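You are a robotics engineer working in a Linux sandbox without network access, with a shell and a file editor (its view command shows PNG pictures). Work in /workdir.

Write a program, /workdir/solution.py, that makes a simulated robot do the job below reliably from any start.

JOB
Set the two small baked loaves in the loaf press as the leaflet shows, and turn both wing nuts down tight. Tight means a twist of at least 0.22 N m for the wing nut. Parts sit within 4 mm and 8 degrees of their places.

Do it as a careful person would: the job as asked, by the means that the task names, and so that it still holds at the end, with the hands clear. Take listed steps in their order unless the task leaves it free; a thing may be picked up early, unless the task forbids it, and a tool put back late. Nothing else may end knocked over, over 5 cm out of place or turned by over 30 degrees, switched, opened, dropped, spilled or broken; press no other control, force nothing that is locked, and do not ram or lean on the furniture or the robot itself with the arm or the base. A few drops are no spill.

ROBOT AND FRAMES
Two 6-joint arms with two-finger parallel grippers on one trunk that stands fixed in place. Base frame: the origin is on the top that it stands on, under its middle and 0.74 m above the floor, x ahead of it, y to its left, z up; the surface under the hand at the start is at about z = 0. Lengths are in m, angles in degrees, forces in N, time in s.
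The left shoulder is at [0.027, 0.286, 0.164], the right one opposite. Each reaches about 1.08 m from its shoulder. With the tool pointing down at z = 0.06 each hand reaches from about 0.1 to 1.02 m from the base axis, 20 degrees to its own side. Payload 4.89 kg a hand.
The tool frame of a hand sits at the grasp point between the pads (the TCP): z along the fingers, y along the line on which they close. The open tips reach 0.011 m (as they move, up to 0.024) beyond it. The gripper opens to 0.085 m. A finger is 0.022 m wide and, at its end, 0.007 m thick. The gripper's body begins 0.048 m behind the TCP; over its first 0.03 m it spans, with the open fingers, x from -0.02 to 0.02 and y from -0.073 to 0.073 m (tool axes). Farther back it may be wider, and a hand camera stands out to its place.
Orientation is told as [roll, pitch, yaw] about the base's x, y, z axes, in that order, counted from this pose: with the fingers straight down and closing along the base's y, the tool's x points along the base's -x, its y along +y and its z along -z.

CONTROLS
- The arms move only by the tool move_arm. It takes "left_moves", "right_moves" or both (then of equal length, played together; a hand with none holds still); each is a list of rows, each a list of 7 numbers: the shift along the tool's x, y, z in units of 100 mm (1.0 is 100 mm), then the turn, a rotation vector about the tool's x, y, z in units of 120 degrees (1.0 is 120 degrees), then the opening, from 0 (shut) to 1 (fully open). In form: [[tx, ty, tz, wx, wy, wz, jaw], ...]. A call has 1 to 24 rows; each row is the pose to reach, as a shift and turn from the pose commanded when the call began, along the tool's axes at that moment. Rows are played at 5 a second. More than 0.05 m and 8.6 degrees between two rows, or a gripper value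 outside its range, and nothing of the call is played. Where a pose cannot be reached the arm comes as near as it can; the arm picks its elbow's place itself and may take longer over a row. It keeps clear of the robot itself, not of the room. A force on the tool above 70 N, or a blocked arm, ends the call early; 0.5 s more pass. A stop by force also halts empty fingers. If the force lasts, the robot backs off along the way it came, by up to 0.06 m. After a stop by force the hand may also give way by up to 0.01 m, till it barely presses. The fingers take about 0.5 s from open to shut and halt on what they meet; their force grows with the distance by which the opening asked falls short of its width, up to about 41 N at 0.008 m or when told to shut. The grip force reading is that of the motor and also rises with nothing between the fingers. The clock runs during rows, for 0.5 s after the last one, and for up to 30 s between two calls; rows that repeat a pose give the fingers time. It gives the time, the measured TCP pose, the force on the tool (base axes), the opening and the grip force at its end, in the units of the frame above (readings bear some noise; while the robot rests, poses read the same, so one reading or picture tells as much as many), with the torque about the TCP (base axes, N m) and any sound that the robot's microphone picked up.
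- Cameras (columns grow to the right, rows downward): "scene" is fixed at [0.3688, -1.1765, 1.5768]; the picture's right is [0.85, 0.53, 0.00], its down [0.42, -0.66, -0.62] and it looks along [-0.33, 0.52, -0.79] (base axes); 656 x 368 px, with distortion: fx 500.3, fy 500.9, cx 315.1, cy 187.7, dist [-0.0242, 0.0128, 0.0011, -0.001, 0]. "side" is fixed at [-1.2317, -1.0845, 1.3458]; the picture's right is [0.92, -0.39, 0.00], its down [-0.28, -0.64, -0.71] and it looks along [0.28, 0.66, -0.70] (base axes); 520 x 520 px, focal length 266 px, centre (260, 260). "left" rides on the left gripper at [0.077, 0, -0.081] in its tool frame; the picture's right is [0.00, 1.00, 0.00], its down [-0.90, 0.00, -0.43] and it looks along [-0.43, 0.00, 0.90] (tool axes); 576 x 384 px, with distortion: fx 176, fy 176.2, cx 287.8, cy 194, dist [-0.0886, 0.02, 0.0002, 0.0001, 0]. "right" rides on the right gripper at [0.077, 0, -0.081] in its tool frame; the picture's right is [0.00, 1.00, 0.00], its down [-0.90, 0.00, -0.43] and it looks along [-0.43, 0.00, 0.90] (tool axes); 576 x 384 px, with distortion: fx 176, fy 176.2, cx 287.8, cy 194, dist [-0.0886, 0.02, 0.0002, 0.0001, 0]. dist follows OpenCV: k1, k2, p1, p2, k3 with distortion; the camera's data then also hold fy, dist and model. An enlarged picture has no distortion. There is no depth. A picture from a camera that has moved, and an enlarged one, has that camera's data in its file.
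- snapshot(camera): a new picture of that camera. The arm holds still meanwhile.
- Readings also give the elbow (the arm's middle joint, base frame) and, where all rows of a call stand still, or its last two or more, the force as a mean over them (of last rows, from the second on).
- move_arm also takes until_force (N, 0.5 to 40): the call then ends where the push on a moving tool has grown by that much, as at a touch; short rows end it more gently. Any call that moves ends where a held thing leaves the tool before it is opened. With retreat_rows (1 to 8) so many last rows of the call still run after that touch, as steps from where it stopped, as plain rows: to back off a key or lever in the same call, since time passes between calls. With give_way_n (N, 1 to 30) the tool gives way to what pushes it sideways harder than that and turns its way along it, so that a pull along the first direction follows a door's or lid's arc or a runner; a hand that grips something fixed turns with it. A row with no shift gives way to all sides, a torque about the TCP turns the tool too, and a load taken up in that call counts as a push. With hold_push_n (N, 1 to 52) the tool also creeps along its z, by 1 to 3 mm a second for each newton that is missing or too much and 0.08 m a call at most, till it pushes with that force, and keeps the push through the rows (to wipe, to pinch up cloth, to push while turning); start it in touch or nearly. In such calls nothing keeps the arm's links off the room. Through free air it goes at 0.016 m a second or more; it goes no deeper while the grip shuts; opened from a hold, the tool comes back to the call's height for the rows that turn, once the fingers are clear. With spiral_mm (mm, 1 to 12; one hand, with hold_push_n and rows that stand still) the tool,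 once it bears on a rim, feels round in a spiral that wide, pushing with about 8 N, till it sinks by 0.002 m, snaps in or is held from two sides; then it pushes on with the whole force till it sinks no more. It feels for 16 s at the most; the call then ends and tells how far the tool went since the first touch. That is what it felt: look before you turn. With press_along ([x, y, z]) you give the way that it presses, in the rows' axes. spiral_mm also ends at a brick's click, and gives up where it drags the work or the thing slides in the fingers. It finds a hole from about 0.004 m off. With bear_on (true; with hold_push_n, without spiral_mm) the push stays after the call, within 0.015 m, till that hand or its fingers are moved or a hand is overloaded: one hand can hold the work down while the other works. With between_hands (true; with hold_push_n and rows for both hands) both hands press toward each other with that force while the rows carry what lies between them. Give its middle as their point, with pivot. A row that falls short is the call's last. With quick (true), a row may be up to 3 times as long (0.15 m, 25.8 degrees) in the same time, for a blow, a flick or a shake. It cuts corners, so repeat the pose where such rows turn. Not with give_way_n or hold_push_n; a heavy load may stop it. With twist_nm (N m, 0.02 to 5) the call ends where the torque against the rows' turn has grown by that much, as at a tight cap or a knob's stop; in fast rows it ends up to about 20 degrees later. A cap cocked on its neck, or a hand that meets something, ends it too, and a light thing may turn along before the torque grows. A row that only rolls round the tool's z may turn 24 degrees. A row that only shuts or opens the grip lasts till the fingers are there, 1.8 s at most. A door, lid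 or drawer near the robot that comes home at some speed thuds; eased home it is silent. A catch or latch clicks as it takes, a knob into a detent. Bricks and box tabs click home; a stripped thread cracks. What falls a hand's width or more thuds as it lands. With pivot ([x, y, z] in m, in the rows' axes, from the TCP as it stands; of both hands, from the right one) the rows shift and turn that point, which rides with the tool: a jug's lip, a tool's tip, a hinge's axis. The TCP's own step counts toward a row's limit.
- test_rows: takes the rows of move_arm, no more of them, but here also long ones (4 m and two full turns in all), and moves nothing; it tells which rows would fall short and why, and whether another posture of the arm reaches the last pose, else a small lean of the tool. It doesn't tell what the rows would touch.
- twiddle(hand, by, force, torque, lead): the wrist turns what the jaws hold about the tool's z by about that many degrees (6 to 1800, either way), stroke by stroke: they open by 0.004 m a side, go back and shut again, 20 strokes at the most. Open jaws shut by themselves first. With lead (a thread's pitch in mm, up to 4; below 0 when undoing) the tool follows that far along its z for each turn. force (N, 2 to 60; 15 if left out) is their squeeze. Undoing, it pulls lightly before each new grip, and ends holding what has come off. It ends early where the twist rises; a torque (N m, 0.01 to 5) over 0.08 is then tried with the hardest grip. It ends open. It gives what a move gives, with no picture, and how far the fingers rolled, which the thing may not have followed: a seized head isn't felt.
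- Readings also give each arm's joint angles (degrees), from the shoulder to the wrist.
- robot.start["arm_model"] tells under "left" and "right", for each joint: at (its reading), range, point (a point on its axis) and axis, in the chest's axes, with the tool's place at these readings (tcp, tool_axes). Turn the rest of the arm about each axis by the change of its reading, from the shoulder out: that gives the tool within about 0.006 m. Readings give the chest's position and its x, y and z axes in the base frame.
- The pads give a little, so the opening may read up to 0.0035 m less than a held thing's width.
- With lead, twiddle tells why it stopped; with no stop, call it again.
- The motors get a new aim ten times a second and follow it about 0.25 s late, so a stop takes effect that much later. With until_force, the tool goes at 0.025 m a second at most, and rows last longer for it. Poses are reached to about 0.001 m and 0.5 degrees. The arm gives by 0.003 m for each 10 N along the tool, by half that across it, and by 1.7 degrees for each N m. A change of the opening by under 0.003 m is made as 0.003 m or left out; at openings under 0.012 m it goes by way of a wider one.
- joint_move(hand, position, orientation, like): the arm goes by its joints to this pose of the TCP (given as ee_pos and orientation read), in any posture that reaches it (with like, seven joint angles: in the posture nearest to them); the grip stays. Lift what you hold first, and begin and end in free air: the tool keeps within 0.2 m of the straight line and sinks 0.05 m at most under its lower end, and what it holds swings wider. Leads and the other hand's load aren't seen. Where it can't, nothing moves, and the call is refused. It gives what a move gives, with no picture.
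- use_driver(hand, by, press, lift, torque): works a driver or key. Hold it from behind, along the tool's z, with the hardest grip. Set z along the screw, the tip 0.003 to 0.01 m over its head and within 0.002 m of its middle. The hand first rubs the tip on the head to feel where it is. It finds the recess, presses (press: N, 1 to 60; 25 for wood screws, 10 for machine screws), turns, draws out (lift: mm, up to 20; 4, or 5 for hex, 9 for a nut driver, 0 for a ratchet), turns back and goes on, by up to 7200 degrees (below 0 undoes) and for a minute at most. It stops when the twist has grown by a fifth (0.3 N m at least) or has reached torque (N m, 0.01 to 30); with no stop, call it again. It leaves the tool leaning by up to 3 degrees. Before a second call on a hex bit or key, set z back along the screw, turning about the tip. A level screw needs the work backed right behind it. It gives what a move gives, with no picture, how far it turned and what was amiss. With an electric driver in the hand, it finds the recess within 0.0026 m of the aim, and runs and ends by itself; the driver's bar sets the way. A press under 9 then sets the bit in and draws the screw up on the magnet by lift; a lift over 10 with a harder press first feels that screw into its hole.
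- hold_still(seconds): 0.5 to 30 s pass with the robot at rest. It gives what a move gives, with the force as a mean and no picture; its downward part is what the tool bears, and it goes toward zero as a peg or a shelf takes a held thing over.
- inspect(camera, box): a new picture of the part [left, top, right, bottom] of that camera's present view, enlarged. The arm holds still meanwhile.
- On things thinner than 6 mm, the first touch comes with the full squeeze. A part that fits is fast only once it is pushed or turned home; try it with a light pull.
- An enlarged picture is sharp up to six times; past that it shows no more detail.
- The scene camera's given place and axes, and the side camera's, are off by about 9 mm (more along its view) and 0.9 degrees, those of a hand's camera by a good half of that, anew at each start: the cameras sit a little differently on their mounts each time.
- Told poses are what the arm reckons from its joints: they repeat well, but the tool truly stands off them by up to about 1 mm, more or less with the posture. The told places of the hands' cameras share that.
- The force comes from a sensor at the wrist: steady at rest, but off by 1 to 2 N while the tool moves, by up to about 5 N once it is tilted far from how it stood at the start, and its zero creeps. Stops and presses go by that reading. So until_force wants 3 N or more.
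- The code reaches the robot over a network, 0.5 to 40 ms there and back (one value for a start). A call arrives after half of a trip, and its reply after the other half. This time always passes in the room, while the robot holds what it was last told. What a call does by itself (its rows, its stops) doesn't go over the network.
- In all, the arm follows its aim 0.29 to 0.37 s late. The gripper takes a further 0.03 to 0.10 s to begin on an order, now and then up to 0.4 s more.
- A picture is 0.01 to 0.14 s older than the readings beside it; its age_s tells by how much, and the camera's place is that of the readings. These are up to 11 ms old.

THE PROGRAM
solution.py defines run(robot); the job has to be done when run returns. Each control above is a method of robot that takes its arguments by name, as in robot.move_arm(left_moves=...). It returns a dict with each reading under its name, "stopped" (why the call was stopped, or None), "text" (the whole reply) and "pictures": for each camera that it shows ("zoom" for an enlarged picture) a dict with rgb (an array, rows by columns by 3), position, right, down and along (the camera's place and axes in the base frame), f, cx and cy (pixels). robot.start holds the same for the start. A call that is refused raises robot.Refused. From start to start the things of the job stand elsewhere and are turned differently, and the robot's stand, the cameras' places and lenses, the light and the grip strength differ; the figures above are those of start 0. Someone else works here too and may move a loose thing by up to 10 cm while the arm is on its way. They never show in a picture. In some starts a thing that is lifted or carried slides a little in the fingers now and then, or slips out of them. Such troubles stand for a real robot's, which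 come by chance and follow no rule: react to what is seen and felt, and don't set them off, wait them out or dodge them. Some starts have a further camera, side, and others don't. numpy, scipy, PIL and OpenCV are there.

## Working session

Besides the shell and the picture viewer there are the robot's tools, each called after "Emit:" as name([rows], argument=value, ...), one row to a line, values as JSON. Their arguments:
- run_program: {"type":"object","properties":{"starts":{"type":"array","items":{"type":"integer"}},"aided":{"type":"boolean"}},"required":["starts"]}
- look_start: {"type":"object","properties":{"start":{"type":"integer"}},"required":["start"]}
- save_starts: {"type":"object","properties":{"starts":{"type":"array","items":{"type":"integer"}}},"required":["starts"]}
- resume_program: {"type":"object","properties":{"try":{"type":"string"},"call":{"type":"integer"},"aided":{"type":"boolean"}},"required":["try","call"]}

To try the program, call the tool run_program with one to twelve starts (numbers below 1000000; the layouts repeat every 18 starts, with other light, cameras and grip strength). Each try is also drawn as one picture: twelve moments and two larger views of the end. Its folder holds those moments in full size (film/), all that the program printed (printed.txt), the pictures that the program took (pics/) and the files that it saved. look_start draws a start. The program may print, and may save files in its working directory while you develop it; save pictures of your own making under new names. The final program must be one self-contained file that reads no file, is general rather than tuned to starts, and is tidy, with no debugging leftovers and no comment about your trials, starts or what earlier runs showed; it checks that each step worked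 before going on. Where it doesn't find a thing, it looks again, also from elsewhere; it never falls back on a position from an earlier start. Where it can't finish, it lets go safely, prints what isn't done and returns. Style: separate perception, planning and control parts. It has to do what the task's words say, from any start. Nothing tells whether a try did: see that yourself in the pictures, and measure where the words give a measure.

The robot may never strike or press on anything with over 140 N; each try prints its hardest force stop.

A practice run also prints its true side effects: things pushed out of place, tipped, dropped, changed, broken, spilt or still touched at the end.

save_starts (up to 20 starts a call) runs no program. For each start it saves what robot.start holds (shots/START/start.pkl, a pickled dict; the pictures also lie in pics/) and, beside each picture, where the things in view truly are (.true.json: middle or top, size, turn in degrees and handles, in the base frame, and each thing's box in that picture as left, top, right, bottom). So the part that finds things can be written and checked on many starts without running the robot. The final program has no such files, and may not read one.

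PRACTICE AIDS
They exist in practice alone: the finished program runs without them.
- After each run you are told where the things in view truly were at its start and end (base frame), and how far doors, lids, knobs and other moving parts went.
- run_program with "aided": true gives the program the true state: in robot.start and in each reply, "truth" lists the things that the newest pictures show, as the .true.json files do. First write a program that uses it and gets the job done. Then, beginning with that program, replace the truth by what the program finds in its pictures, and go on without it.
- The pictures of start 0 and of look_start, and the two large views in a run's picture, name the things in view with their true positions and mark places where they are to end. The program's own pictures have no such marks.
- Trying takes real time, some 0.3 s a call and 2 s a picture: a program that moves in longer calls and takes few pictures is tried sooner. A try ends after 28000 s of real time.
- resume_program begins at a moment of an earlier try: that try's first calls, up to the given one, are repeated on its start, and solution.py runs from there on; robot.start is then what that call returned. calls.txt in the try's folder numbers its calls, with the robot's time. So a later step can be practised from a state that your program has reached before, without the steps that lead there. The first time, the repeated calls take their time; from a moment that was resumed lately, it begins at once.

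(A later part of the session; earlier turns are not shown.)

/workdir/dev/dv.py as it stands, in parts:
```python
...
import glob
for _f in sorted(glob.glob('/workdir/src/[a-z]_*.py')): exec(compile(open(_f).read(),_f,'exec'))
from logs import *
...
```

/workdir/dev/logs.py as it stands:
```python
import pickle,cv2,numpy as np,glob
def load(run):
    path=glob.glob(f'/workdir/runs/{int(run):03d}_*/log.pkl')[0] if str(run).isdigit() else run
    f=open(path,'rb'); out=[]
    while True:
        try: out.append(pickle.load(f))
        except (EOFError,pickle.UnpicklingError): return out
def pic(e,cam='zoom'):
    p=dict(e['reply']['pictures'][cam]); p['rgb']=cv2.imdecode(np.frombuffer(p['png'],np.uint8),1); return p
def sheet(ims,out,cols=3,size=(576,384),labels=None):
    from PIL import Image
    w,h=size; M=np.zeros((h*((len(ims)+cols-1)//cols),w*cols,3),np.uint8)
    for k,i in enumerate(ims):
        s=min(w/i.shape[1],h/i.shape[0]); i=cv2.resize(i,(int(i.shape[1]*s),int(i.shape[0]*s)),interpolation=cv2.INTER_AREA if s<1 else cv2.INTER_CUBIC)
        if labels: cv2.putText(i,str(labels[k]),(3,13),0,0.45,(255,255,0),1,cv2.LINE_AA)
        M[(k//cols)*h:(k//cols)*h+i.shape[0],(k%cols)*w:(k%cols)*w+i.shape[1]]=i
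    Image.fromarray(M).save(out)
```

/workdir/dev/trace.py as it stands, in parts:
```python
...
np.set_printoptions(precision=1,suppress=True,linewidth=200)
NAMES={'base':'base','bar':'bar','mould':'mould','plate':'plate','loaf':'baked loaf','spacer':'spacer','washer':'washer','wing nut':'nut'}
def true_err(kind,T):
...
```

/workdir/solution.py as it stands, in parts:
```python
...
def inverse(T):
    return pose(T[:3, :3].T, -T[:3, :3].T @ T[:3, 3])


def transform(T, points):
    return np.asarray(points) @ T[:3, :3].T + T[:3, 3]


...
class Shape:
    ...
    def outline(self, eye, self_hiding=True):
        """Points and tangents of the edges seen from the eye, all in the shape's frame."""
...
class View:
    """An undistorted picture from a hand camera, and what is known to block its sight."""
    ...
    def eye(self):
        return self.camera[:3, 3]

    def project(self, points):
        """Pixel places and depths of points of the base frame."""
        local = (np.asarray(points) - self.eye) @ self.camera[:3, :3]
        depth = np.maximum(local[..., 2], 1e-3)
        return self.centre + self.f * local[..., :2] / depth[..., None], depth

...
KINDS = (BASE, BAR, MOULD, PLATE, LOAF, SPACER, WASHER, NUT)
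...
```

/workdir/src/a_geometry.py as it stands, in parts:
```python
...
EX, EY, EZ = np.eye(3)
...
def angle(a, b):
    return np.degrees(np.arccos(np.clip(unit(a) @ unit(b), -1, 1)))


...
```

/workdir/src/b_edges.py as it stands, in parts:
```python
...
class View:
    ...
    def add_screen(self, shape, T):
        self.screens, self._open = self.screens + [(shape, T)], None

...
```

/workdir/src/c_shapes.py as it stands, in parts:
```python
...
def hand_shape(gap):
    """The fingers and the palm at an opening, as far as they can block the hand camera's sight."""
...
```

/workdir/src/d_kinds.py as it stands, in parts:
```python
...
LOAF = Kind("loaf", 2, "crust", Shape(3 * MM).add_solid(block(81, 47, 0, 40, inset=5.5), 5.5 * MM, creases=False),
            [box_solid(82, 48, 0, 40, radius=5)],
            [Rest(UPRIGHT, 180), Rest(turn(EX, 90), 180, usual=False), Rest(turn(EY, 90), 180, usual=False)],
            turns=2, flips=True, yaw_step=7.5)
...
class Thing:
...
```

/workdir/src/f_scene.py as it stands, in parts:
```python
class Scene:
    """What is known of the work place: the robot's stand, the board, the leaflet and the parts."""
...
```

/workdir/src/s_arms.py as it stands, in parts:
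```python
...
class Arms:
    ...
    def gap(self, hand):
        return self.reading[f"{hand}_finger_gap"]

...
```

View /workdir/runs/011_start0/film.png

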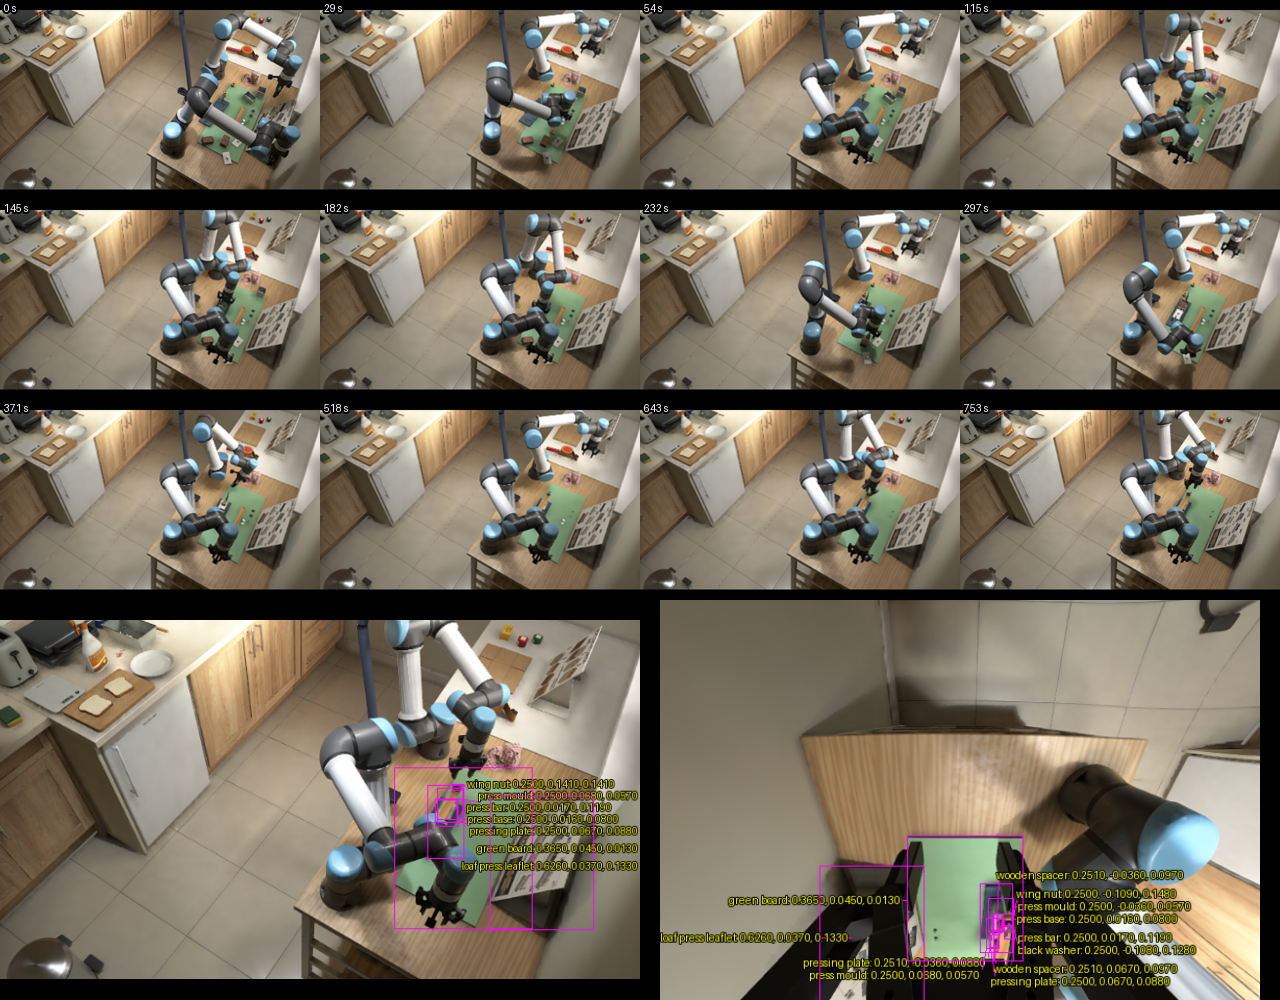

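```bash
cd /workdir; cat runs/011_start1/notes.txt | cut -c1-170 | grep -v "fit _measure_h\|fit refit" | sed -n '18,400p' | awk '!/feel False/ || NR<0'
```

```text
  184 #116   in hand d [-0.1 -0.   0.9  0.9 -0.3  0.2]
  187 #119   in hand d [ 0.2 -0.4 -0.1  0.6 -0.  -0. ]
  190 #121   feel True left [ 0.2 -0.5  2.3] dF [0.  0.3 1.3]
  194 #125   fit check_seat mould 0.68 seen0.94 d [-0.8  0.6 -0.  -0.2  0.9 -0.1] err[-0.3  0.8  0.6] yaw0.2 tilt0.9/0
  194 #125 PICK loaf left [ 182.3 -108.4   20.9] cost 0.0+0.3+0.1 tilt 1/0
  208 #135   held gap 40.3 N 3.3 F [ 0.1 -0.1 -1.8]
  212 #138   in hand d [-8.6  0.7  9.6 -0.6 -5.7 -2.1]
  215 #141   in hand d [ 0.1  0.6  0.  -0.2 -0.  -0.8]
  224 #147   fit check_seat loaf 0.36 seen0.87 d [ 0.5 -1.4 -0.2  0.9 -0.4 -0.6] err[  3.6  -6.2 -20.3] yaw0.2 tilt1.5/46
  224 #147 PICK loaf right [ 373.  -274.7   32. ] cost 0.0+0.0+0.2 tilt 1/1
  243 #159 setback the loaves a loaf is not between the fingers
  247 #162 SEARCH loaf [ 0.4 -0.3  0.1]
  257 #174   found [ 371.6 -276.7   33.2] err[-0.4  0.3  1.2] yaw-1.4 tilt1.8/0
  257 #174 PICK loaf right [ 371.6 -276.7   33.2] cost 0.0+0.0+0.2 tilt 2/1
  270 #184   held gap 41.3 N 3.4 F [-0.9  0.2 -1.8]
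  278 #188   in hand d [-2.8 -0.2  3.3 -1.4 -7.1  1.1]
  281 #191   in hand d [ 0.  -0.3  0.2 -2.3 -1.2 -0.8]
  290 #197   fit check_seat loaf 0.70 seen0.87 d [ 1.   0.1 -2.3 -0.4 -4.2 -1.1] err[-0.  -0.3 -2.7] yaw1.6 tilt3.1/0
  290 #197 PICK plate right [ 492.2 -261.6   26.2] cost 0.0+0.0+0.2 tilt 0/1
  310 #207   held gap 15.8 N 33.9 F [-0.6 -0.1 -0.2]
  318 #211   in hand d [ 0.3 -0.1  0.  -0.1  0.   0.1]
  321 #214   in hand d [ 0.2 -0.3 -0.3  0.5  0.1 -0.3]
  328 #220   fit check_seat plate 0.62 seen0.82 d [-1.1 -1.8  3.9 -1.1  1.5 -0.1] err[ 0.5 -1.5  3.3] yaw0.1 tilt2.2/0
  328 #220 setback the plates a plate does not sit right
  331 #223 PICK plate right [276.5  -7.5  92.3] cost 0.0+0.2+0.2 tilt 2/1
  348 #233   held gap 15.8 N 33.2 F [-1.1 -0.1  0.1]
  350 #236   in hand d [-0.7 -0.9  5.2  2.   3.3 -0.1]
  352 #239   in hand d [ 0.1 -0.1 -0.1  0.2 -0.  -0.1]
  360 #245   fit check_seat plate 0.73 seen0.86 d [ 0.3  0.7 -0.8  0.6 -1.1 -0.3] err[-0.1  1.  -1.5] yaw0.2 tilt0.5/0
  363 #248 PICK plate right [ 473.3 -109.5   26.1] cost 0.0+0.1+0.3 tilt 0/1
  377 #258   held gap 15.8 N 34.1 F [-0.2 -0.1 -0.3]
  382 #261   in hand d [-0.8  0.  -0.1 -0.4 -4.1 -0.7]
  384 #264   in hand d [ 0.2 -0.4 -0.5  0.9 -0.6 -0.9]
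  388 #266   feel True left [0.6 0.8 2.8] dF [0.1 0.2 0.9]
  390 #268   feel True left [0.6 0.4 3. ] dF [0.5 0.2 1. ]
  392 #270   feel True left [0.1 0.4 2.9] dF [0.9 0.4 1.7]
  395 #272   feel True left [0.2 0.5 2.8] dF [0.8 0.3 0.7]
  397 #274   feel True left [0.6 0.9 2.3] dF [0.1 0.2 0.3]
  400 #276   feel True left [0.6 1.3 2.6] dF [-0.2 -0.2  1.2]
  402 #278   feel True left [0.5 1.3 2.9] dF [-0.6  0.2  0.5]
  405 #280   feel True left [-0.   1.3  3. ] dF [0.3 0.6 1.1]
  407 #282   feel True left [-0.6  0.9  2.8] dF [0.1 0.4 0.9]
  414 #288   fit check_seat plate 0.63 seen0.82 d [ 0.1 -1.5 -0.5 -0.5 -0.1  0.6] err[-0.1  0.3 -0.9] yaw0.5 tilt0.1/0
  414 #288 PICK spacer left [309.2 405.8  15.1] cost 0.0+0.0+0.1 tilt 0/0
  438 #301   held gap 31.4 N 33.6 F [-0.1  0.3 -0.5]
  443 #304   in hand d [-0.3  0.1 -0.3  0.7 -0.4 -0. ]
  445 #307   in hand d [ 0.1 -0.  -0.2  0.   0.  -0. ]
  454 #313   fit check_seat spacer 0.90 seen1.00 d [ 0.3 -0.1  0.8 -0.1 -0.2  1.2] err[-0.4  0.3  0.3] yaw0.0 tilt0.2/0
  454 #313 PICK spacer left [193.  348.   15.4] cost 0.3+0.4+0.3 tilt 16/15
  462 #317 setback the spacers a spacer lies otherwise than was planned for
  465 #320 PICK spacer left [193.6 346.7  15.4] cost 0.0+0.6+0.7 tilt 31/30
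  468 #322 setback the spacers the left hand was stopped on its way
  471 #325 PICK spacer left [193.6 346.7  15.4] cost 0.3+0.3+0.3 tilt 16/15
  474 #328 setback the spacers a spacer lies otherwise than was planned for
  477 #331 PICK spacer left [193.4 346.8  15.4] cost 0.0+0.6+0.7 tilt 31/30
  480 #333 setback the spacers the left hand was stopped on its way
  482 #336 PICK spacer left [193.4 346.8  15.4] cost 0.3+0.4+0.3 tilt 16/15
  496 #346   held gap 31.7 N 34.3 F [ 0.6  0.4 -0.6]
  504 #349 setback the spacers the left hand was stopped on its way
  511 #354   in hand d [ 1.5  0.3  3.4 -0.   0.7 -0. ]
  513 #357   in hand d [ 0.1  0.  -0.1 -0.1  0.1 -0. ]
  529 #367   feel True left [ 0.4  0.3 12.7] dF [0.1 0.2 0.7]
  532 #369   feel True left [ 0.1  0.1 12.6] dF [-0.1 -0.2 -0.3]
  534 #371   feel True left [-0.4  0.2 14.3] dF [-0.1  0.4  0.4]
  546 #379   feel True left [ 0.5  0.3 14.3] dF [-0.3  0.2  0.6]
  549 #381   feel True left [ 0.2 -0.9 16.4] dF [ 0.1 -0.1 -0.2]
  552 #383   feel True left [-0.9  0.7 13.1] dF [0.6 0.2 0.3]
  552 #383 setback the spacers a spacer does not go into its place
  558 #388   in hand d [-0.1 -0.   0.  -0.  -0.1 -0. ]
  560 #391   in hand d [ 0.   0.   0.  -0.   0.1 -0. ]
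  562 #393   feel True left [ 0.7 -0.1 20.4] dF [ 0.1  0.2 -0.1]
  564 #395   feel True left [ 0.1  0.1 20. ] dF [-0.3 -0.3 -0.2]
  567 #397   feel True left [-0.6 -0.6 18.5] dF [-0.2  0.   0.9]
  570 #399   feel True left [ 0.1  0.9 20.6] dF [-0.3  0.2  0.3]
  572 #401   feel True left [-0.1 -0.5 21.4] dF [-0.4 -0.3  0.4]
  574 #403   feel True left [ 0.4  0.5 21.5] dF [ 0.1 -0.4  0.2]
  577 #405   feel True left [ 0.  -0.6 17.6] dF [ 0.5 -0.1  0.3]
  580 #407   feel True left [-0.4 -0.1 18.1] dF [-0.3  0.5  0. ]
  582 #409   feel True left [ 0.4  0.  19.2] dF [0.2 0.1 0.2]
  584 #411   feel True left [-0.7  0.3 19.9] dF [0.3 0.  0.3]
  587 #413   feel True left [ 0.5  0.4 22.6] dF [ 0.3 -0.2 -0.2]
  589 #415   feel True left [ 0.2 -0.1 20.2] dF [0.2 0.6 0.3]
  592 #417   feel True left [-0.4 -0.7 20. ] dF [-0.3 -0.2  0.2]
  592 #417 setback the spacers a spacer does not go into its place
  598 #422   in hand d [-0.  -0.   0.  -0.  -0.1 -0. ]
  600 #425   in hand d [ 0.2 -0.  -0.1 -0.   0.2 -0. ]
  603 #427   feel True left [0.4 0.2 1.8] dF [-0.3  0.1  0.1]
  607 #430 PICK spacer left [251.  265.8  27. ] cost 0.0+0.0+0.2 tilt 0/1
  620 #440   held gap 29.7 N 33.9 F [-0.2 -0.2 -0.3]
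  625 #443   in hand d [-0.9  0.2 -0.5  0.4 -2.3  0. ]
  628 #446   in hand d [ 0.2 -0.  -0.3  0.  -0.1  0. ]
  636 #452   fit check_seat spacer 0.89 seen1.00 d [ 0.3 -0.2  1.4 -0.3  0.4  1.6] err[0.5 0.  0.2] yaw0.0 tilt0.1/0
  636 #452 PICK bar left [397.2  45.2  18.8] cost 0.0+0.1+0.1 tilt 1/0
  650 #462   held gap 32.0 N 33.8 F [-0.2 -0.1 -1.6]
  654 #465   in hand d [ 0.4  0.2  0.2  0.6  0.6 -0.1]
  656 #468   in hand d [ 0.  -0.  -0.1  0.2  0.  -0. ]
  663 #471   feel True left [-0.1 -0.2  1.5] dF [ 0.3 -0.2  1.2]
  667 #475   fit check_seat bar 0.88 seen0.88 d [ 0.2 -0.3  0.7  0.  -0.7 -0. ] err[-0.1  0.1  1.1] yaw-0.3 tilt0.7/0
  667 #475 PICK washer left [470.1 185.5  21.9] cost 0.0+0.1+0.1 tilt 0/0
  682 #485   held gap 22.8 N 33.6 F [-0.6  0.  -0.5]
  686 #488   in hand d [ 0.3  0.2 -0.1 -0.6 -0.7 -0. ]
  689 #491   in hand d [ 0.   0.  -0.1 -0.5  0.  -0. ]
  697 #497   fit check_seat washer 0.87 seen0.59 d [-0.4 -0.6  0.4 -0.5 -0.6 -0. ] err[-0.3  0.4  0.7] yaw0.0 tilt0.6/0
  697 #497 PICK washer left [470.1 130.2  21.5] cost 0.0+0.1+0.2 tilt 0/0
  711 #507   held gap 23.1 N 33.9 F [-0.3  0.2 -0.1]
  715 #510   in hand d [-0.3  0.2 -0.3 -0.3 -1.3 -0. ]
  718 #513   in hand d [ 0.1  0.  -0.2 -0.3 -0.1 -0. ]
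  726 #519   fit check_seat washer 0.86 seen0.56 d [-0.7  0.1  0.  -0.1  0.   0.1] err[0.1 0.2 0.6] yaw0.0 tilt0.4/0
  726 #519 PICK wing nut left [ 333.9 -164.2   20.7] cost 0.5+1.0+2.3 tilt 29/60
  744 #530   held gap 41.6 N 34.2 F [ 1.4  0.2 -0.1]
  752 #534   in hand d [-0.5  0.4 -0.1  0.4 -0.1 -0.4]
  754 #537   in hand d [ 0.   0.  -0.1 -0.2 -0.2 -0.2]
  758 #539   feel True left [0.4 0.3 1.5] dF [0.4 0.3 0.6]
  762 #543   fit check_seat wing nut 0.86 seen1.00 d [ 0.2 -0.1  1.   0.1 -0.5 -0.1] err[ 0.3 -0.4  0.9] yaw0.0 tilt0.6/0
  762 #543 PICK wing nut right [ 378.4 -174.    20.2] cost 0.5+0.8+2.4 tilt 33/60
  782 #555   held gap 41.6 N 33.6 F [-1.8  0.2 -0.5]
  790 #559   in hand d [-0.5  0.2 -0.1 -0.  -0.2 -0.5]
  792 #562   in hand d [-0.   0.1 -0.1 -0.1 -0.2 -0.2]
  795 #564   feel True left [-0.1  0.1 10.9] dF [0.1 0.9 1.7]
  797 #566   feel True left [-0.2  0.3 10.9] dF [0.  0.4 0.9]
  800 #568   feel True left [-0.8  0.7 10.9] dF [-0.5 -0.1  1.6]
  802 #570   feel True left [-0.4  0.2 11. ] dF [-0.4 -0.1  1.5]
  804 #572   feel True left [-0.9  0.3 10.9] dF [-0.5  0.3  0.7]
  807 #574   feel True left [-1.2  0.4 10.8] dF [-0.5  0.1  1.6]
  809 #576   feel True left [-1.1  0.8 10.6] dF [-0.2 -0.2  1.9]
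  812 #578   feel True left [-0.9  1.  10.4] dF [0.  0.  1.3]
  819 #584   fit check_seat wing nut 0.80 seen0.97 d [ 1.3  0.3 -0.   0.8 -0.2 -1.2] err[ 0.9 -0.3  0.1] yaw-0.8 tilt1.0/0
  838 #595 stroke 0 91 None tw 0.04 F [-0.6 -0.5  0.7] [-1.2  0.2  6.3] z 165.8 gap 41.9
  847 #599 stroke 1 0 None tw 0.04 F [-2.2 -0.2  0.8] [-1.7  0.5  3.3] z 163.7 gap 41.9
  856 #603 stroke 2 0 None tw 0.02 F [-4.6  1.2  1.6] [-4.8 -2.9  1.7] z 162.7 gap 41.9
  864 #607 stroke 3 0 None tw 0.05 F [-1.5  0.2  0.4] [-5.1 -2.8  1.9] z 161.9 gap 41.9
  873 #611 stroke 4 0 None tw 0.05 F [-3.9  0.7  1. ] [-4.8 -3.   1.2] z 161.1 gap 41.9
  882 #615 stroke 5 0 None tw 0.04 F [-4.3  1.   1.5] [-4.9 -3.   1.1] z 160.6 gap 41.9
  891 #619 stroke 6 0 None tw 0.03 F [-1.   0.   0.1] [-0.8  0.1  0. ] z 159.3 gap 41.9
  900 #623 stroke 7 0 None tw 0.05 F [-0.6 -0.1  0.4] [-0.7 -0.1  2.3] z 159.9 gap 41.9
  912 #628 stroke 8 0 None tw 0.02 F [-0.8 -0.5  0.2] [-0.1 -1.   0.3] z 159.3 gap 41.9
  925 #633 stroke 9 0 None tw 0.04 F [-0.4 -0.1  0.4] [-0.9 -4.8  0.8] z 158.8 gap 41.9
  940 #638 stroke 10 0 None tw 0.04 F [-0.8 -0.2  0.3] [-3.7 -2.7  1.4] z 157.9 gap 41.9
  953 #643 stroke 11 0 None tw 0.03 F [-4.7  1.7  1.6] [-4.7 -3.3  1.2] z 157.4 gap 41.9
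  964 #648 stroke 12 0 stopped in row 4 (left hand):  tw -0.2 F [-0.1 -0.2  1. ] [-0.4  0.   0.2] z 156.9 gap 41.9
  966 #650 tighten 142.1 141.3 tw 0.15 [ 0.2 -0.3  0.5] gap 41.9 None
  968 #652 tighten 140.5 139.8 tw 0.08 [-0.7 -0.4  0.6] gap 41.9 None
  970 #654 tighten 139.3 138.3 tw 0.21 [-1.4  0.4  1.3] gap 41.9 None
  972 #656 tighten 137.6 136.8 tw 0.24 [ 0.3 -0.7  0.6] gap 41.9 None
  974 #658 tighten 136.1 135.3 tw 0.17 [-0.2  0.6  1.3] gap 41.9 None
  976 #660 tighten 134.8 133.8 tw 0.291 [-0.8  0.4  0.6] gap 41.9 None
  977 #662 tighten 133.1 132.3 tw 0.19 [-1.3 -0.6  0.6] gap 41.9 None
  979 #664 tighten 131.7 130.8 tw 0.14 [-1.6 -1.7  0.5] gap 41.9 None
  981 #666 tighten 130.4 129.3 tw 0.26 [-0.2 -0.2  1. ] gap 42.2 None
  983 #668 tighten 128.7 127.8 tw 0.34 [-0.3 -0.3  0.9] gap 42.2 None
  985 #670 tighten 127.2 126.3 tw 0.11 [-1.1 -1.2  0.7] gap 42.2 None
  987 #672 tighten 125.8 124.8 tw 0.2 [-0.9 -0.4  0.7] gap 42.2 None
  988 #674 tighten 124.1 123.3 tw 0.33 [-0.7  0.5  1.1] gap 42.2 None
  990 #676 tighten 122.8 121.8 tw -0.01 [-1.1 -0.8  0.9] gap 42.2 None
  990 #677 [{'name': 'press base', 'centre': [0.27, 0.046, 0.08], 'size': [0.29, 0.1, 0.137], 'yaw': 97.0, 'tilt': 0, 'foot_top_z': [0.012, 0.149]}]
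  993 #680 END real 623
```

```bash
cd /workdir; cat runs/011_start6/notes.txt | cut -c1-170 | sed -n '28,100p' | grep -v "fit refit"
```

```text
  158 #98   fit _measure_host base 0.52 seen0.06 d [-0.  -1.1 -0.  -0.  -0.  -0.1] err[0.1 2.4 1.5] yaw0.1 tilt0.5/0
  161 #100   feel True left [-0.2 -0.1  1.3] dF [-0.4 -0.1  0.5]
  165 #104   fit check_seat mould 0.71 seen0.94 d [ 0.4  0.4  0.4  0.5 -0.4 -0. ] err[0.3 1.4 1.6] yaw0.2 tilt0.7/0
  165 #104 PICK loaf right [ 380.1 -195.3   31.3] cost 0.0+0.1+0.2 tilt 0/1
  181 #111   feel False left [ 0.5 -0.1 -0.1] dF [-0.5 -0.5  0.2]
  186 #116   held gap 38.9 N 6.5 F [ 0.1 -0.1 -1.5]
  191 #119   fit _measure_hold loaf 0.55 seen0.69 d [ 0.3  0.  -1.   0.4  1.  -0.4] err[-0.   0.7 -0.5] yaw-0.1 tilt0.8/1
  191 #119   in hand d [ 0.  -0.3  1.  -1.  -0.4  0.4]
  191 #119   fit _measure_host mould 0.55 seen0.39 d [-0.9 -1.4  0.  -0.1 -0.  -0.3] err[-0.7  0.   1.7] yaw-0.1 tilt0.7/0
  194 #122   fit _measure_hold loaf 0.51 seen0.67 d [-0.1 -0.3  0.2 -1.2  0.2  0.8] err[-0.   0.8 -0.5] yaw0.7 tilt1.0/2
  194 #122   in hand d [ -8.9   0.1   4.7   0.6 -23.5   0.6]
  194 #122   fit _measure_host mould 0.58 seen0.47 d [ 0.  -0.6 -0.  -0.1 -0.  -0. ] err[-0.7 -0.6  1.6] yaw-0.1 tilt0.7/0
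  199 #124   feel False left [0.3 0.1 0.8] dF [ 0.6 -0.8  1.4]
  204 #128   fit check_seat loaf 0.47 seen0.79 d [-2.5 -0.8  3.1  1.8 -1.   0.1] err[-1.2  0.3 -8.3] yaw0.0 tilt2.9/23
  204 #128 setback the loaves a loaf does not sit right
  207 #131 PICK loaf right [ 240.8 -162.    31. ] cost 0.0+0.1+0.2 tilt 0/1
  216 #136   feel False left [ 0.  0. -0.] dF [ 0.3 -0.1  0.5]
  221 #141   held gap 40.8 N 3.5 F [ 0.1  0.3 -1.5]
  227 #144   fit _measure_hold loaf 0.58 seen0.71 d [ 0.3  0.  -1.2  0.3  1.1 -0.1] err[ 0.7  0.3 -0.3] yaw-0.3 tilt1.0/1
  227 #144   in hand d [ 0.  -0.3  1.2 -1.1 -0.3  0.1]
  227 #144   fit _measure_host mould 0.58 seen0.39 d [-0.2 -1.4 -0.  -0.   0.  -0.2] err[0.2 0.  1.6] yaw-0.3 tilt0.7/0
  229 #147   fit _measure_hold loaf 0.47 seen0.70 d [-0.6 -2.1 -0.5 -4.8  0.1  2.3] err[-0.1  0.4 -2. ] yaw2.1 tilt4.5/6
  229 #147   in hand d [ 4.5 -0.6 -2.3 -0.7  9.6  2.8]
  229 #147   fit _measure_host mould 0.58 seen0.36 d [-0.  -0.  -0.  -0.  -0.  -0.3] err[0.1 0.  1.6] yaw-0.5 tilt0.7/0
  233 #149   feel True left [-0.6 -0.7  8.6] dF [0.  0.3 1.2]
  236 #151   feel True left [-0.5 -0.4  9.1] dF [ 0.2 -0.3  0.4]
  238 #153   feel True left [-0.4 -0.3  8.9] dF [-0.2 -0.1 -0.3]
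  241 #155   feel True left [ 0.  -0.5  9.1] dF [-0.4 -0.1  0.3]
  244 #157   feel True left [-0.6 -0.5  8.7] dF [ 0.1 -0.3 -0.1]
  246 #159   feel True left [-1.  -0.3  8.8] dF [-0.5  0.1  0.1]
  249 #161   feel True left [-0.7 -0.5  8.3] dF [-0.4 -0.6  1.4]
  251 #163   feel True left [-1.3  0.   8.5] dF [ 0.4 -1.   1. ]
  254 #165   feel True left [-1.4 -0.5  7.3] dF [-0.6  0.6  1.4]
  256 #167   feel True left [-0.6 -0.7  8.3] dF [0.  0.3 0.4]
  259 #169   feel True left [-1.2 -1.   8.1] dF [0.1 0.5 0.8]
  262 #171   feel True left [-1.2 -0.5  7.7] dF [0.2 0.  1.1]
  264 #173   feel True left [-0.9 -0.5  8.2] dF [0.2 0.3 0.4]
  264 #173 setback the loaves a loaf does not go into its place
  272 #178   fit _measure_hold loaf 0.60 seen0.81 d [ 0.8  0.6 -0.1 -1.7  1.5  3.9] err[2.6 0.4 0.1] yaw1.0 tilt2.4/1
  272 #178   in hand d [-0.6 -0.9  0.2 -2.2  1.4 -3.7]
  274 #181   fit _measure_hold loaf 0.58 seen0.81 d [ 0.3  0.1  0.  -0.1 -0.4 -0.1] err[ 3.6  0.8 -0.3] yaw1.0 tilt0.3/2
  274 #181   in hand d [-0.1 -0.3 -0.   0.4  0.1  0. ]
  277 #183   feel True left [-0.4  0.   3.2] dF [ 0.5 -0.1 -0.1]
  281 #186 PICK loaf right [ 290.2 -194.2   30.9] cost 0.0+0.1+0.2 tilt 0/1
  289 #191   feel False left [-0.2 -0.3  0.1] dF [-0.2 -0.3  0.5]
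  294 #196   held gap 40.8 N 3.9 F [ 0.   0.1 -1.6]
  300 #199   fit _measure_hold loaf 0.57 seen0.69 d [ 0.3  0.5 -0.6  0.6  1.3  0.4] err[ 0.8  0.2 -0.7] yaw0.8 tilt1.0/1
  300 #199   in hand d [-0.5 -0.3  0.6 -1.3 -0.5 -0.4]
  300 #199   fit _measure_host mould 0.57 seen0.38 d [-0.1 -0.2  0.  -0.1  0.  -0.1] err[ 0.  -0.2  1.7] yaw-0.6 tilt0.6/0
  302 #202   fit _measure_hold loaf 0.66 seen0.74 d [ 0.5  0.6 -0.8  1.9  2.5 -0.6] err[ 1.4 -0.1 -1.6] yaw-0.2 tilt2.5/2
  302 #202   in hand d [-0.6 -0.5  0.8 -2.5 -1.8  0.6]
  302 #202   fit _measure_host mould 0.61 seen0.41 d [-0.3 -0.2  0.  -0.   0.   0.4] err[-0.2 -0.4  1.7] yaw-0.2 tilt0.6/0
  306 #204   feel True left [-0.2  0.1  9.7] dF [-0.9  0.4 -0.2]
  309 #206   feel True left [ 0.1 -0.1  9.5] dF [ 0.5 -0.3 -0.3]
  312 #208   feel True left [ 0.1 -0.2  9.9] dF [0.1 0.  0.3]
  314 #210   feel True left [-0.3 -0.2  9.2] dF [-0.5  0.5 -0.2]
  317 #212   feel True left [-0.2 -0.   9. ] dF [-0.1 -0.4  0.5]
  320 #214   feel True left [-0.6  0.2  8.5] dF [0.3 0.  0.4]
  322 #216   feel True left [-0.1 -0.3  8.7] dF [ 0.  -0.1 -0.1]
  325 #218   feel True left [0.2 0.6 8.6] dF [ 0.5 -1.6  0.5]
  328 #220   feel True left [0.1 0.1 8.7] dF [ 0.1  0.2 -0.2]
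  330 #222   feel True left [-0.2  0.1  8.2] dF [-0.4  0.   0.2]
  333 #224   feel True left [ 0.  -0.2  8.4] dF [ 0.9 -0.2 -0.3]
  335 #226   feel True left [0.1 0.4 8.6] dF [0.2 0.  0.4]
```

```bash
cd /workdir; cat > dev/pics.py <<'E'
"""pics.py RUNDIR n1 n2 ...: sheet of the zoom pictures at these calls (or range a-b), with last fits drawn"""
import sys; sys.path.insert(0,'/workdir/dev')
from logs import *
exec(open('/workdir/solution.py').read().split('class Recorder')[0])
import pickle
run=sys.argv[1]; L=load(f'/workdir/runs/{run}/log.pkl'); want=[]
draw='-n' not in sys.argv
for a in sys.argv[2:]:
    if a=='-n': continue
    want+=list(range(int(a.split('-')[0]),int(a.split('-')[-1])+1))
F=[]; f=open(f'/workdir/runs/{run}/fits.pkl','rb')
while True:
    try: F.append(pickle.load(f))
    except Exception: break
KN={k.name:k for k in KINDS}; ims=[];lab=[]
for n in want:
    if n<len(L) and 'zoom' in L[n]['reply'].get('pictures',{}):
        im=pic(L[n])['rgb'].copy(); im=cv2.resize(im,None,fx=1,fy=1); best={}
        for q in F:
            if q['n']==n and (q['kind'] not in best or q['score']>best[q['kind']]['score']+0.06): best[q['kind']]=q
        for q in best.values() if draw else ():
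            v=View(im,q['f'],q['centre'],np.eye(4),q['cam']); P,_=KN[q['kind']].shape.outline(transform(inverse(q['pose']),v.eye))
            for p in v.project(transform(q['pose'],P))[0]: cv2.circle(im,(int(p[0]*8),int(p[1]*8)),6,(255,0,255),-1,cv2.LINE_AA,3)
        ims.append(im); lab.append(f"{n} "+' '.join(f"{q['kind']} {q['score']:.2f}" for q in best.values()))
sheet(ims,'/tmp/s.png',cols=3 if len(ims)>4 else 2,size=(528,352) if len(ims)>4 else (720,480),labels=lab)
E
python3 dev/pics.py 011_start6 112-150
```

```text
(no output)
```

View /tmp/s.png

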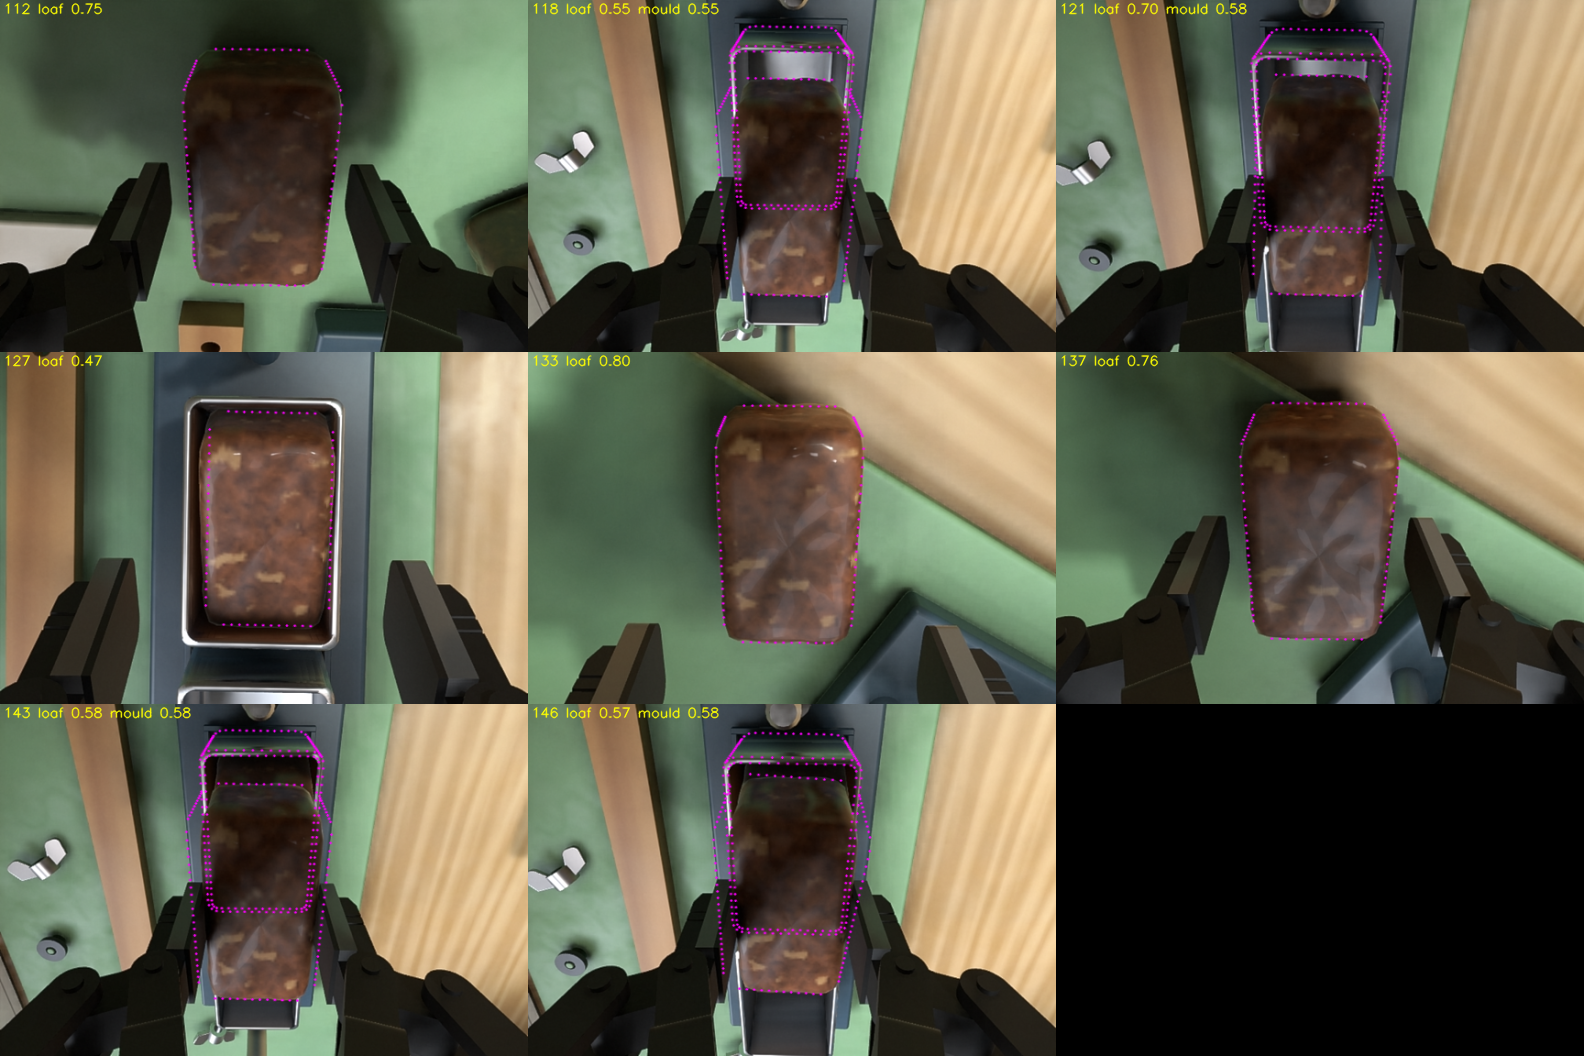

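```bash
cd /workdir; cat > dev/fl.py <<'E'
import sys; sys.path.insert(0,'/workdir/dev')
from logs import *
import glob,re,pickle
exec(re.sub(r'\n{4,}','\n\n\n',''.join(open(f).read() for f in sorted(glob.glob('/workdir/src/[a-z]_*.py')))))
np.set_printoptions(precision=1,suppress=True,linewidth=200)
KN={k.name:k for k in KINDS}
NAMES={'base':'base','bar':'bar','mould':'mould','plate':'plate','loaf':'baked loaf','spacer':'spacer','washer':'washer','wing nut':'nut'}
def fits(run):
    F=[]; f=open(f'/workdir/runs/{run}/fits.pkl','rb')
    while True:
        try: F.append(pickle.load(f))
        except Exception: return F
def truth(e,kind,T):
    tr=[t for t in e['reply'].get('truth') or [] if NAMES[kind.name] in t['name'] and 'leaflet' not in t['name']]
    m=transform(T,kind.middle)
    return min(tr,key=lambda t:np.linalg.norm(m-t['centre'])) if tr else None
def view_of(L,q,gap=None):
    p=pic(L[q['n']]); v=View(p['rgb'],q['f'],q['centre'],q['tool'],inverse(q['tool'])@q['cam']); v.green=q['green']
    hand=L[q['n']]['kw']['camera']
    if gap is None: gap=next(e['reply'][hand+'_finger_gap'] for e in L[q['n']::-1] if hand+'_finger_gap' in e['reply'])
    v.add_screen(hand_shape(round(gap,3)),v.tool); v.gap=gap
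    return v
def scene_of(q):
    S=Scene([]); S.board,S.leaflet=q['board'],q['leaflet']; S.things=[Thing(KN[k],T) for k,T,_ in q['things']]
    me=[t for t,(_,_,m) in zip(S.things,q['things']) if m]
    return S,(me[0] if me else None)
E
cat > /tmp/a.py <<'E'
exec(open('/workdir/dev/fl.py').read())
for run in sys.argv[1:]:
    L=load(f'/workdir/runs/{run}/log.pkl'); F=fits(run); last=None; print(run)
    for n in sorted({q['n'] for q in F if q['who']=='_measure_hold'}):
        Q=[q for q in F if q['n']==n and q['who']=='_measure_hold']; q=Q[0]; k=KN[q['kind']]; t=truth(L[n],k,q['guess'])
        if t is None: print(n,k.name,'no truth'); continue
        R=q['tool'][:3,:3]; b=q
        for s in Q[1:]:
            if s['score']>b['score']+.06: b=s
        e=lambda T:(R.T@(np.array(t['centre'])-transform(T,k.middle)))*1e3
        if np.linalg.norm(e(q['guess']))>2.3 or b is not q or k is LOAF: print(n,k.name,'true-guess',e(q['guess']),'tilt',t['tilt'],'guess tilt',round(angle(q['guess'][:3,2],EZ)),'| tight',round(q['score'],2),e(q['pose']),'| chosen',round(b['score'],2),e(b['pose']),round(angle(b['pose'][:3,2],EZ)))
E
python3 /tmp/a.py 011_start0 011_start1 011_start6
```

```text
011_start0
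140 loaf true-guess [0.3 0.4 6. ] tilt 0 guess tilt 0 | tight 0.34 [-1.8  0.3  4.5] | chosen 0.61 [ 0.5  0.3 -0.7] 1
143 loaf true-guess [ 0.2 -0.3 -0.9] tilt 0 guess tilt 0 | tight 0.49 [-0.  -0.7  0.1] | chosen 0.64 [ 0.5 -2.4 -2.5] 6
162 loaf true-guess [ 0.9 -0.2  6.1] tilt 1 guess tilt 1 | tight 0.33 [-1.4  0.1  5.3] | chosen 0.62 [ 1.  -0.3 -0.9] 1
165 loaf true-guess [ 1.5  0.2 -1. ] tilt 1 guess tilt 1 | tight 0.52 [ 1.6  0.2 -0.2] | chosen 0.61 [0.6 0.3 2.1] 5
278 bar true-guess [1.6 0.4 5.2] tilt 3 guess tilt 0 | tight 0.77 [1.6 0.5 3. ] | chosen 0.84 [1.4 0.6 1.1] 3
011_start1
137 loaf true-guess [-0.  -0.1  0.9] tilt 1 guess tilt 1 | tight 0.45 [-0.7  0.6  0.5] | chosen 0.62 [ 6.6 -0.5 -8.7] 5
140 loaf true-guess [ 6.4 -0.1 -8.7] tilt 7 guess tilt 1 | tight 0.63 [ 6.3 -0.6 -8.7] | chosen 0.63 [ 6.3 -0.6 -8.7] 1
187 loaf true-guess [0.5 0.  0.4] tilt 3 guess tilt 1 | tight 0.48 [ 0.5  0.2 -0. ] | chosen 0.56 [ 0.8  0.7 -3. ] 7
190 loaf true-guess [ 0.7  1.3 -3.2] tilt 5 guess tilt 1 | tight 0.56 [ 0.3  2.4 -3.5] | chosen 0.56 [ 0.3  2.4 -3.5] 3
235 plate true-guess [-0.6 -0.3  5.2] tilt 4 guess tilt 1 | tight 0.62 [-0.3 -0.1  3.3] | chosen 0.84 [ 1.   0.1 -0. ] 4
353 spacer true-guess [0.5 0.  4. ] tilt 1 guess tilt 0 | tight 0.85 [-1.8 -0.3  2. ] | chosen 0.93 [-0.8 -0.2  0.5] 1
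011_start6
118 loaf true-guess [ 0.8 -0.6  0.5] tilt 1 guess tilt 1 | tight 0.55 [ 0.7 -0.  -0.5] | chosen 0.55 [ 0.7 -0.  -0.5] 1
121 loaf true-guess [ 0.7 -0.1 -0.7] tilt 2 guess tilt 1 | tight 0.51 [ 0.8 -0.1 -0.5] | chosen 0.7 [ 1.6 -0.4 -7.1] 24
143 loaf true-guess [0.4 0.  0.9] tilt 1 guess tilt 1 | tight 0.58 [ 0.3  0.7 -0.3] | chosen 0.58 [ 0.3  0.7 -0.3] 1
146 loaf true-guess [ 0.9  0.4 -1.4] tilt 6 guess tilt 1 | tight 0.47 [ 0.4 -0.1 -2. ] | chosen 0.57 [-0.4  1.3  0.6] 9
177 loaf true-guess [-0.8  1.2  0.3] tilt 1 guess tilt 0 | tight 0.6 [ 0.3  2.6 -0. ] | chosen 0.6 [ 0.3  2.6 -0. ] 2
180 loaf true-guess [ 0.5  3.4 -0.7] tilt 2 guess tilt 0 | tight 0.58 [ 0.7  3.5 -0.7] | chosen 0.58 [ 0.7  3.5 -0.7] 0
198 loaf true-guess [-0.1  0.1 -0.1] tilt 1 guess tilt 0 | tight 0.57 [ 0.2  0.8 -0.7] | chosen 0.57 [ 0.2  0.8 -0.7] 1
201 loaf true-guess [-0.  -0.  -0.7] tilt 2 guess tilt 1 | tight 0.66 [-0.   1.3 -1.6] | chosen 0.66 [-0.   1.3 -1.6] 3
232 loaf true-guess [ 0.1  1.8 -3.1] tilt 1 guess tilt 0 | tight 0.57 [ 0.9  2.4 -2.5] | chosen 0.63 [  9.8   0.6 -12.6] 12
235 loaf true-guess [ 10.4   0.8 -12.2] tilt 12 guess tilt 0 | tight 0.6 [ 10.    0.7 -12. ] | chosen 0.6 [ 10.    0.7 -12. ] 0
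277 loaf true-guess [ 0.6 -0.3  0.7] tilt 1 guess tilt 1 | tight 0.57 [ 0.3  0.4 -0.3] | chosen 0.57 [ 0.3  0.4 -0.3] 1
280 loaf true-guess [-0.4  0.1 -0.4] tilt 2 guess tilt 1 | tight 0.67 [-0.4  1.5 -1.1] | chosen 0.67 [-0.4  1.5 -1.1] 2
311 loaf true-guess [ 0.3  2.9 -3.1] tilt 0 guess tilt 0 | tight 0.56 [ 1.   3.5 -2.4] | chosen 0.63 [  9.8   1.8 -12.1] 12
314 loaf true-guess [ 10.    1.6 -12.1] tilt 12 guess tilt 0 | tight 0.62 [  9.9   1.5 -12.4] | chosen 0.62 [  9.9   1.5 -12.4] 0
342 loaf true-guess [ 0.3 -0.2  0.6] tilt 1 guess tilt 1 | tight 0.37 [-1.2 -0.6  0.4] | chosen 0.58 [ 5.2  0.8 -5.9] 5
345 loaf true-guess [ 4.9  0.7 -6. ] tilt 5 guess tilt 0 | tight 0.55 [ 5.2  0.4 -6.7] | chosen 0.67 [-3.3  0.3 -4.2] 10
```

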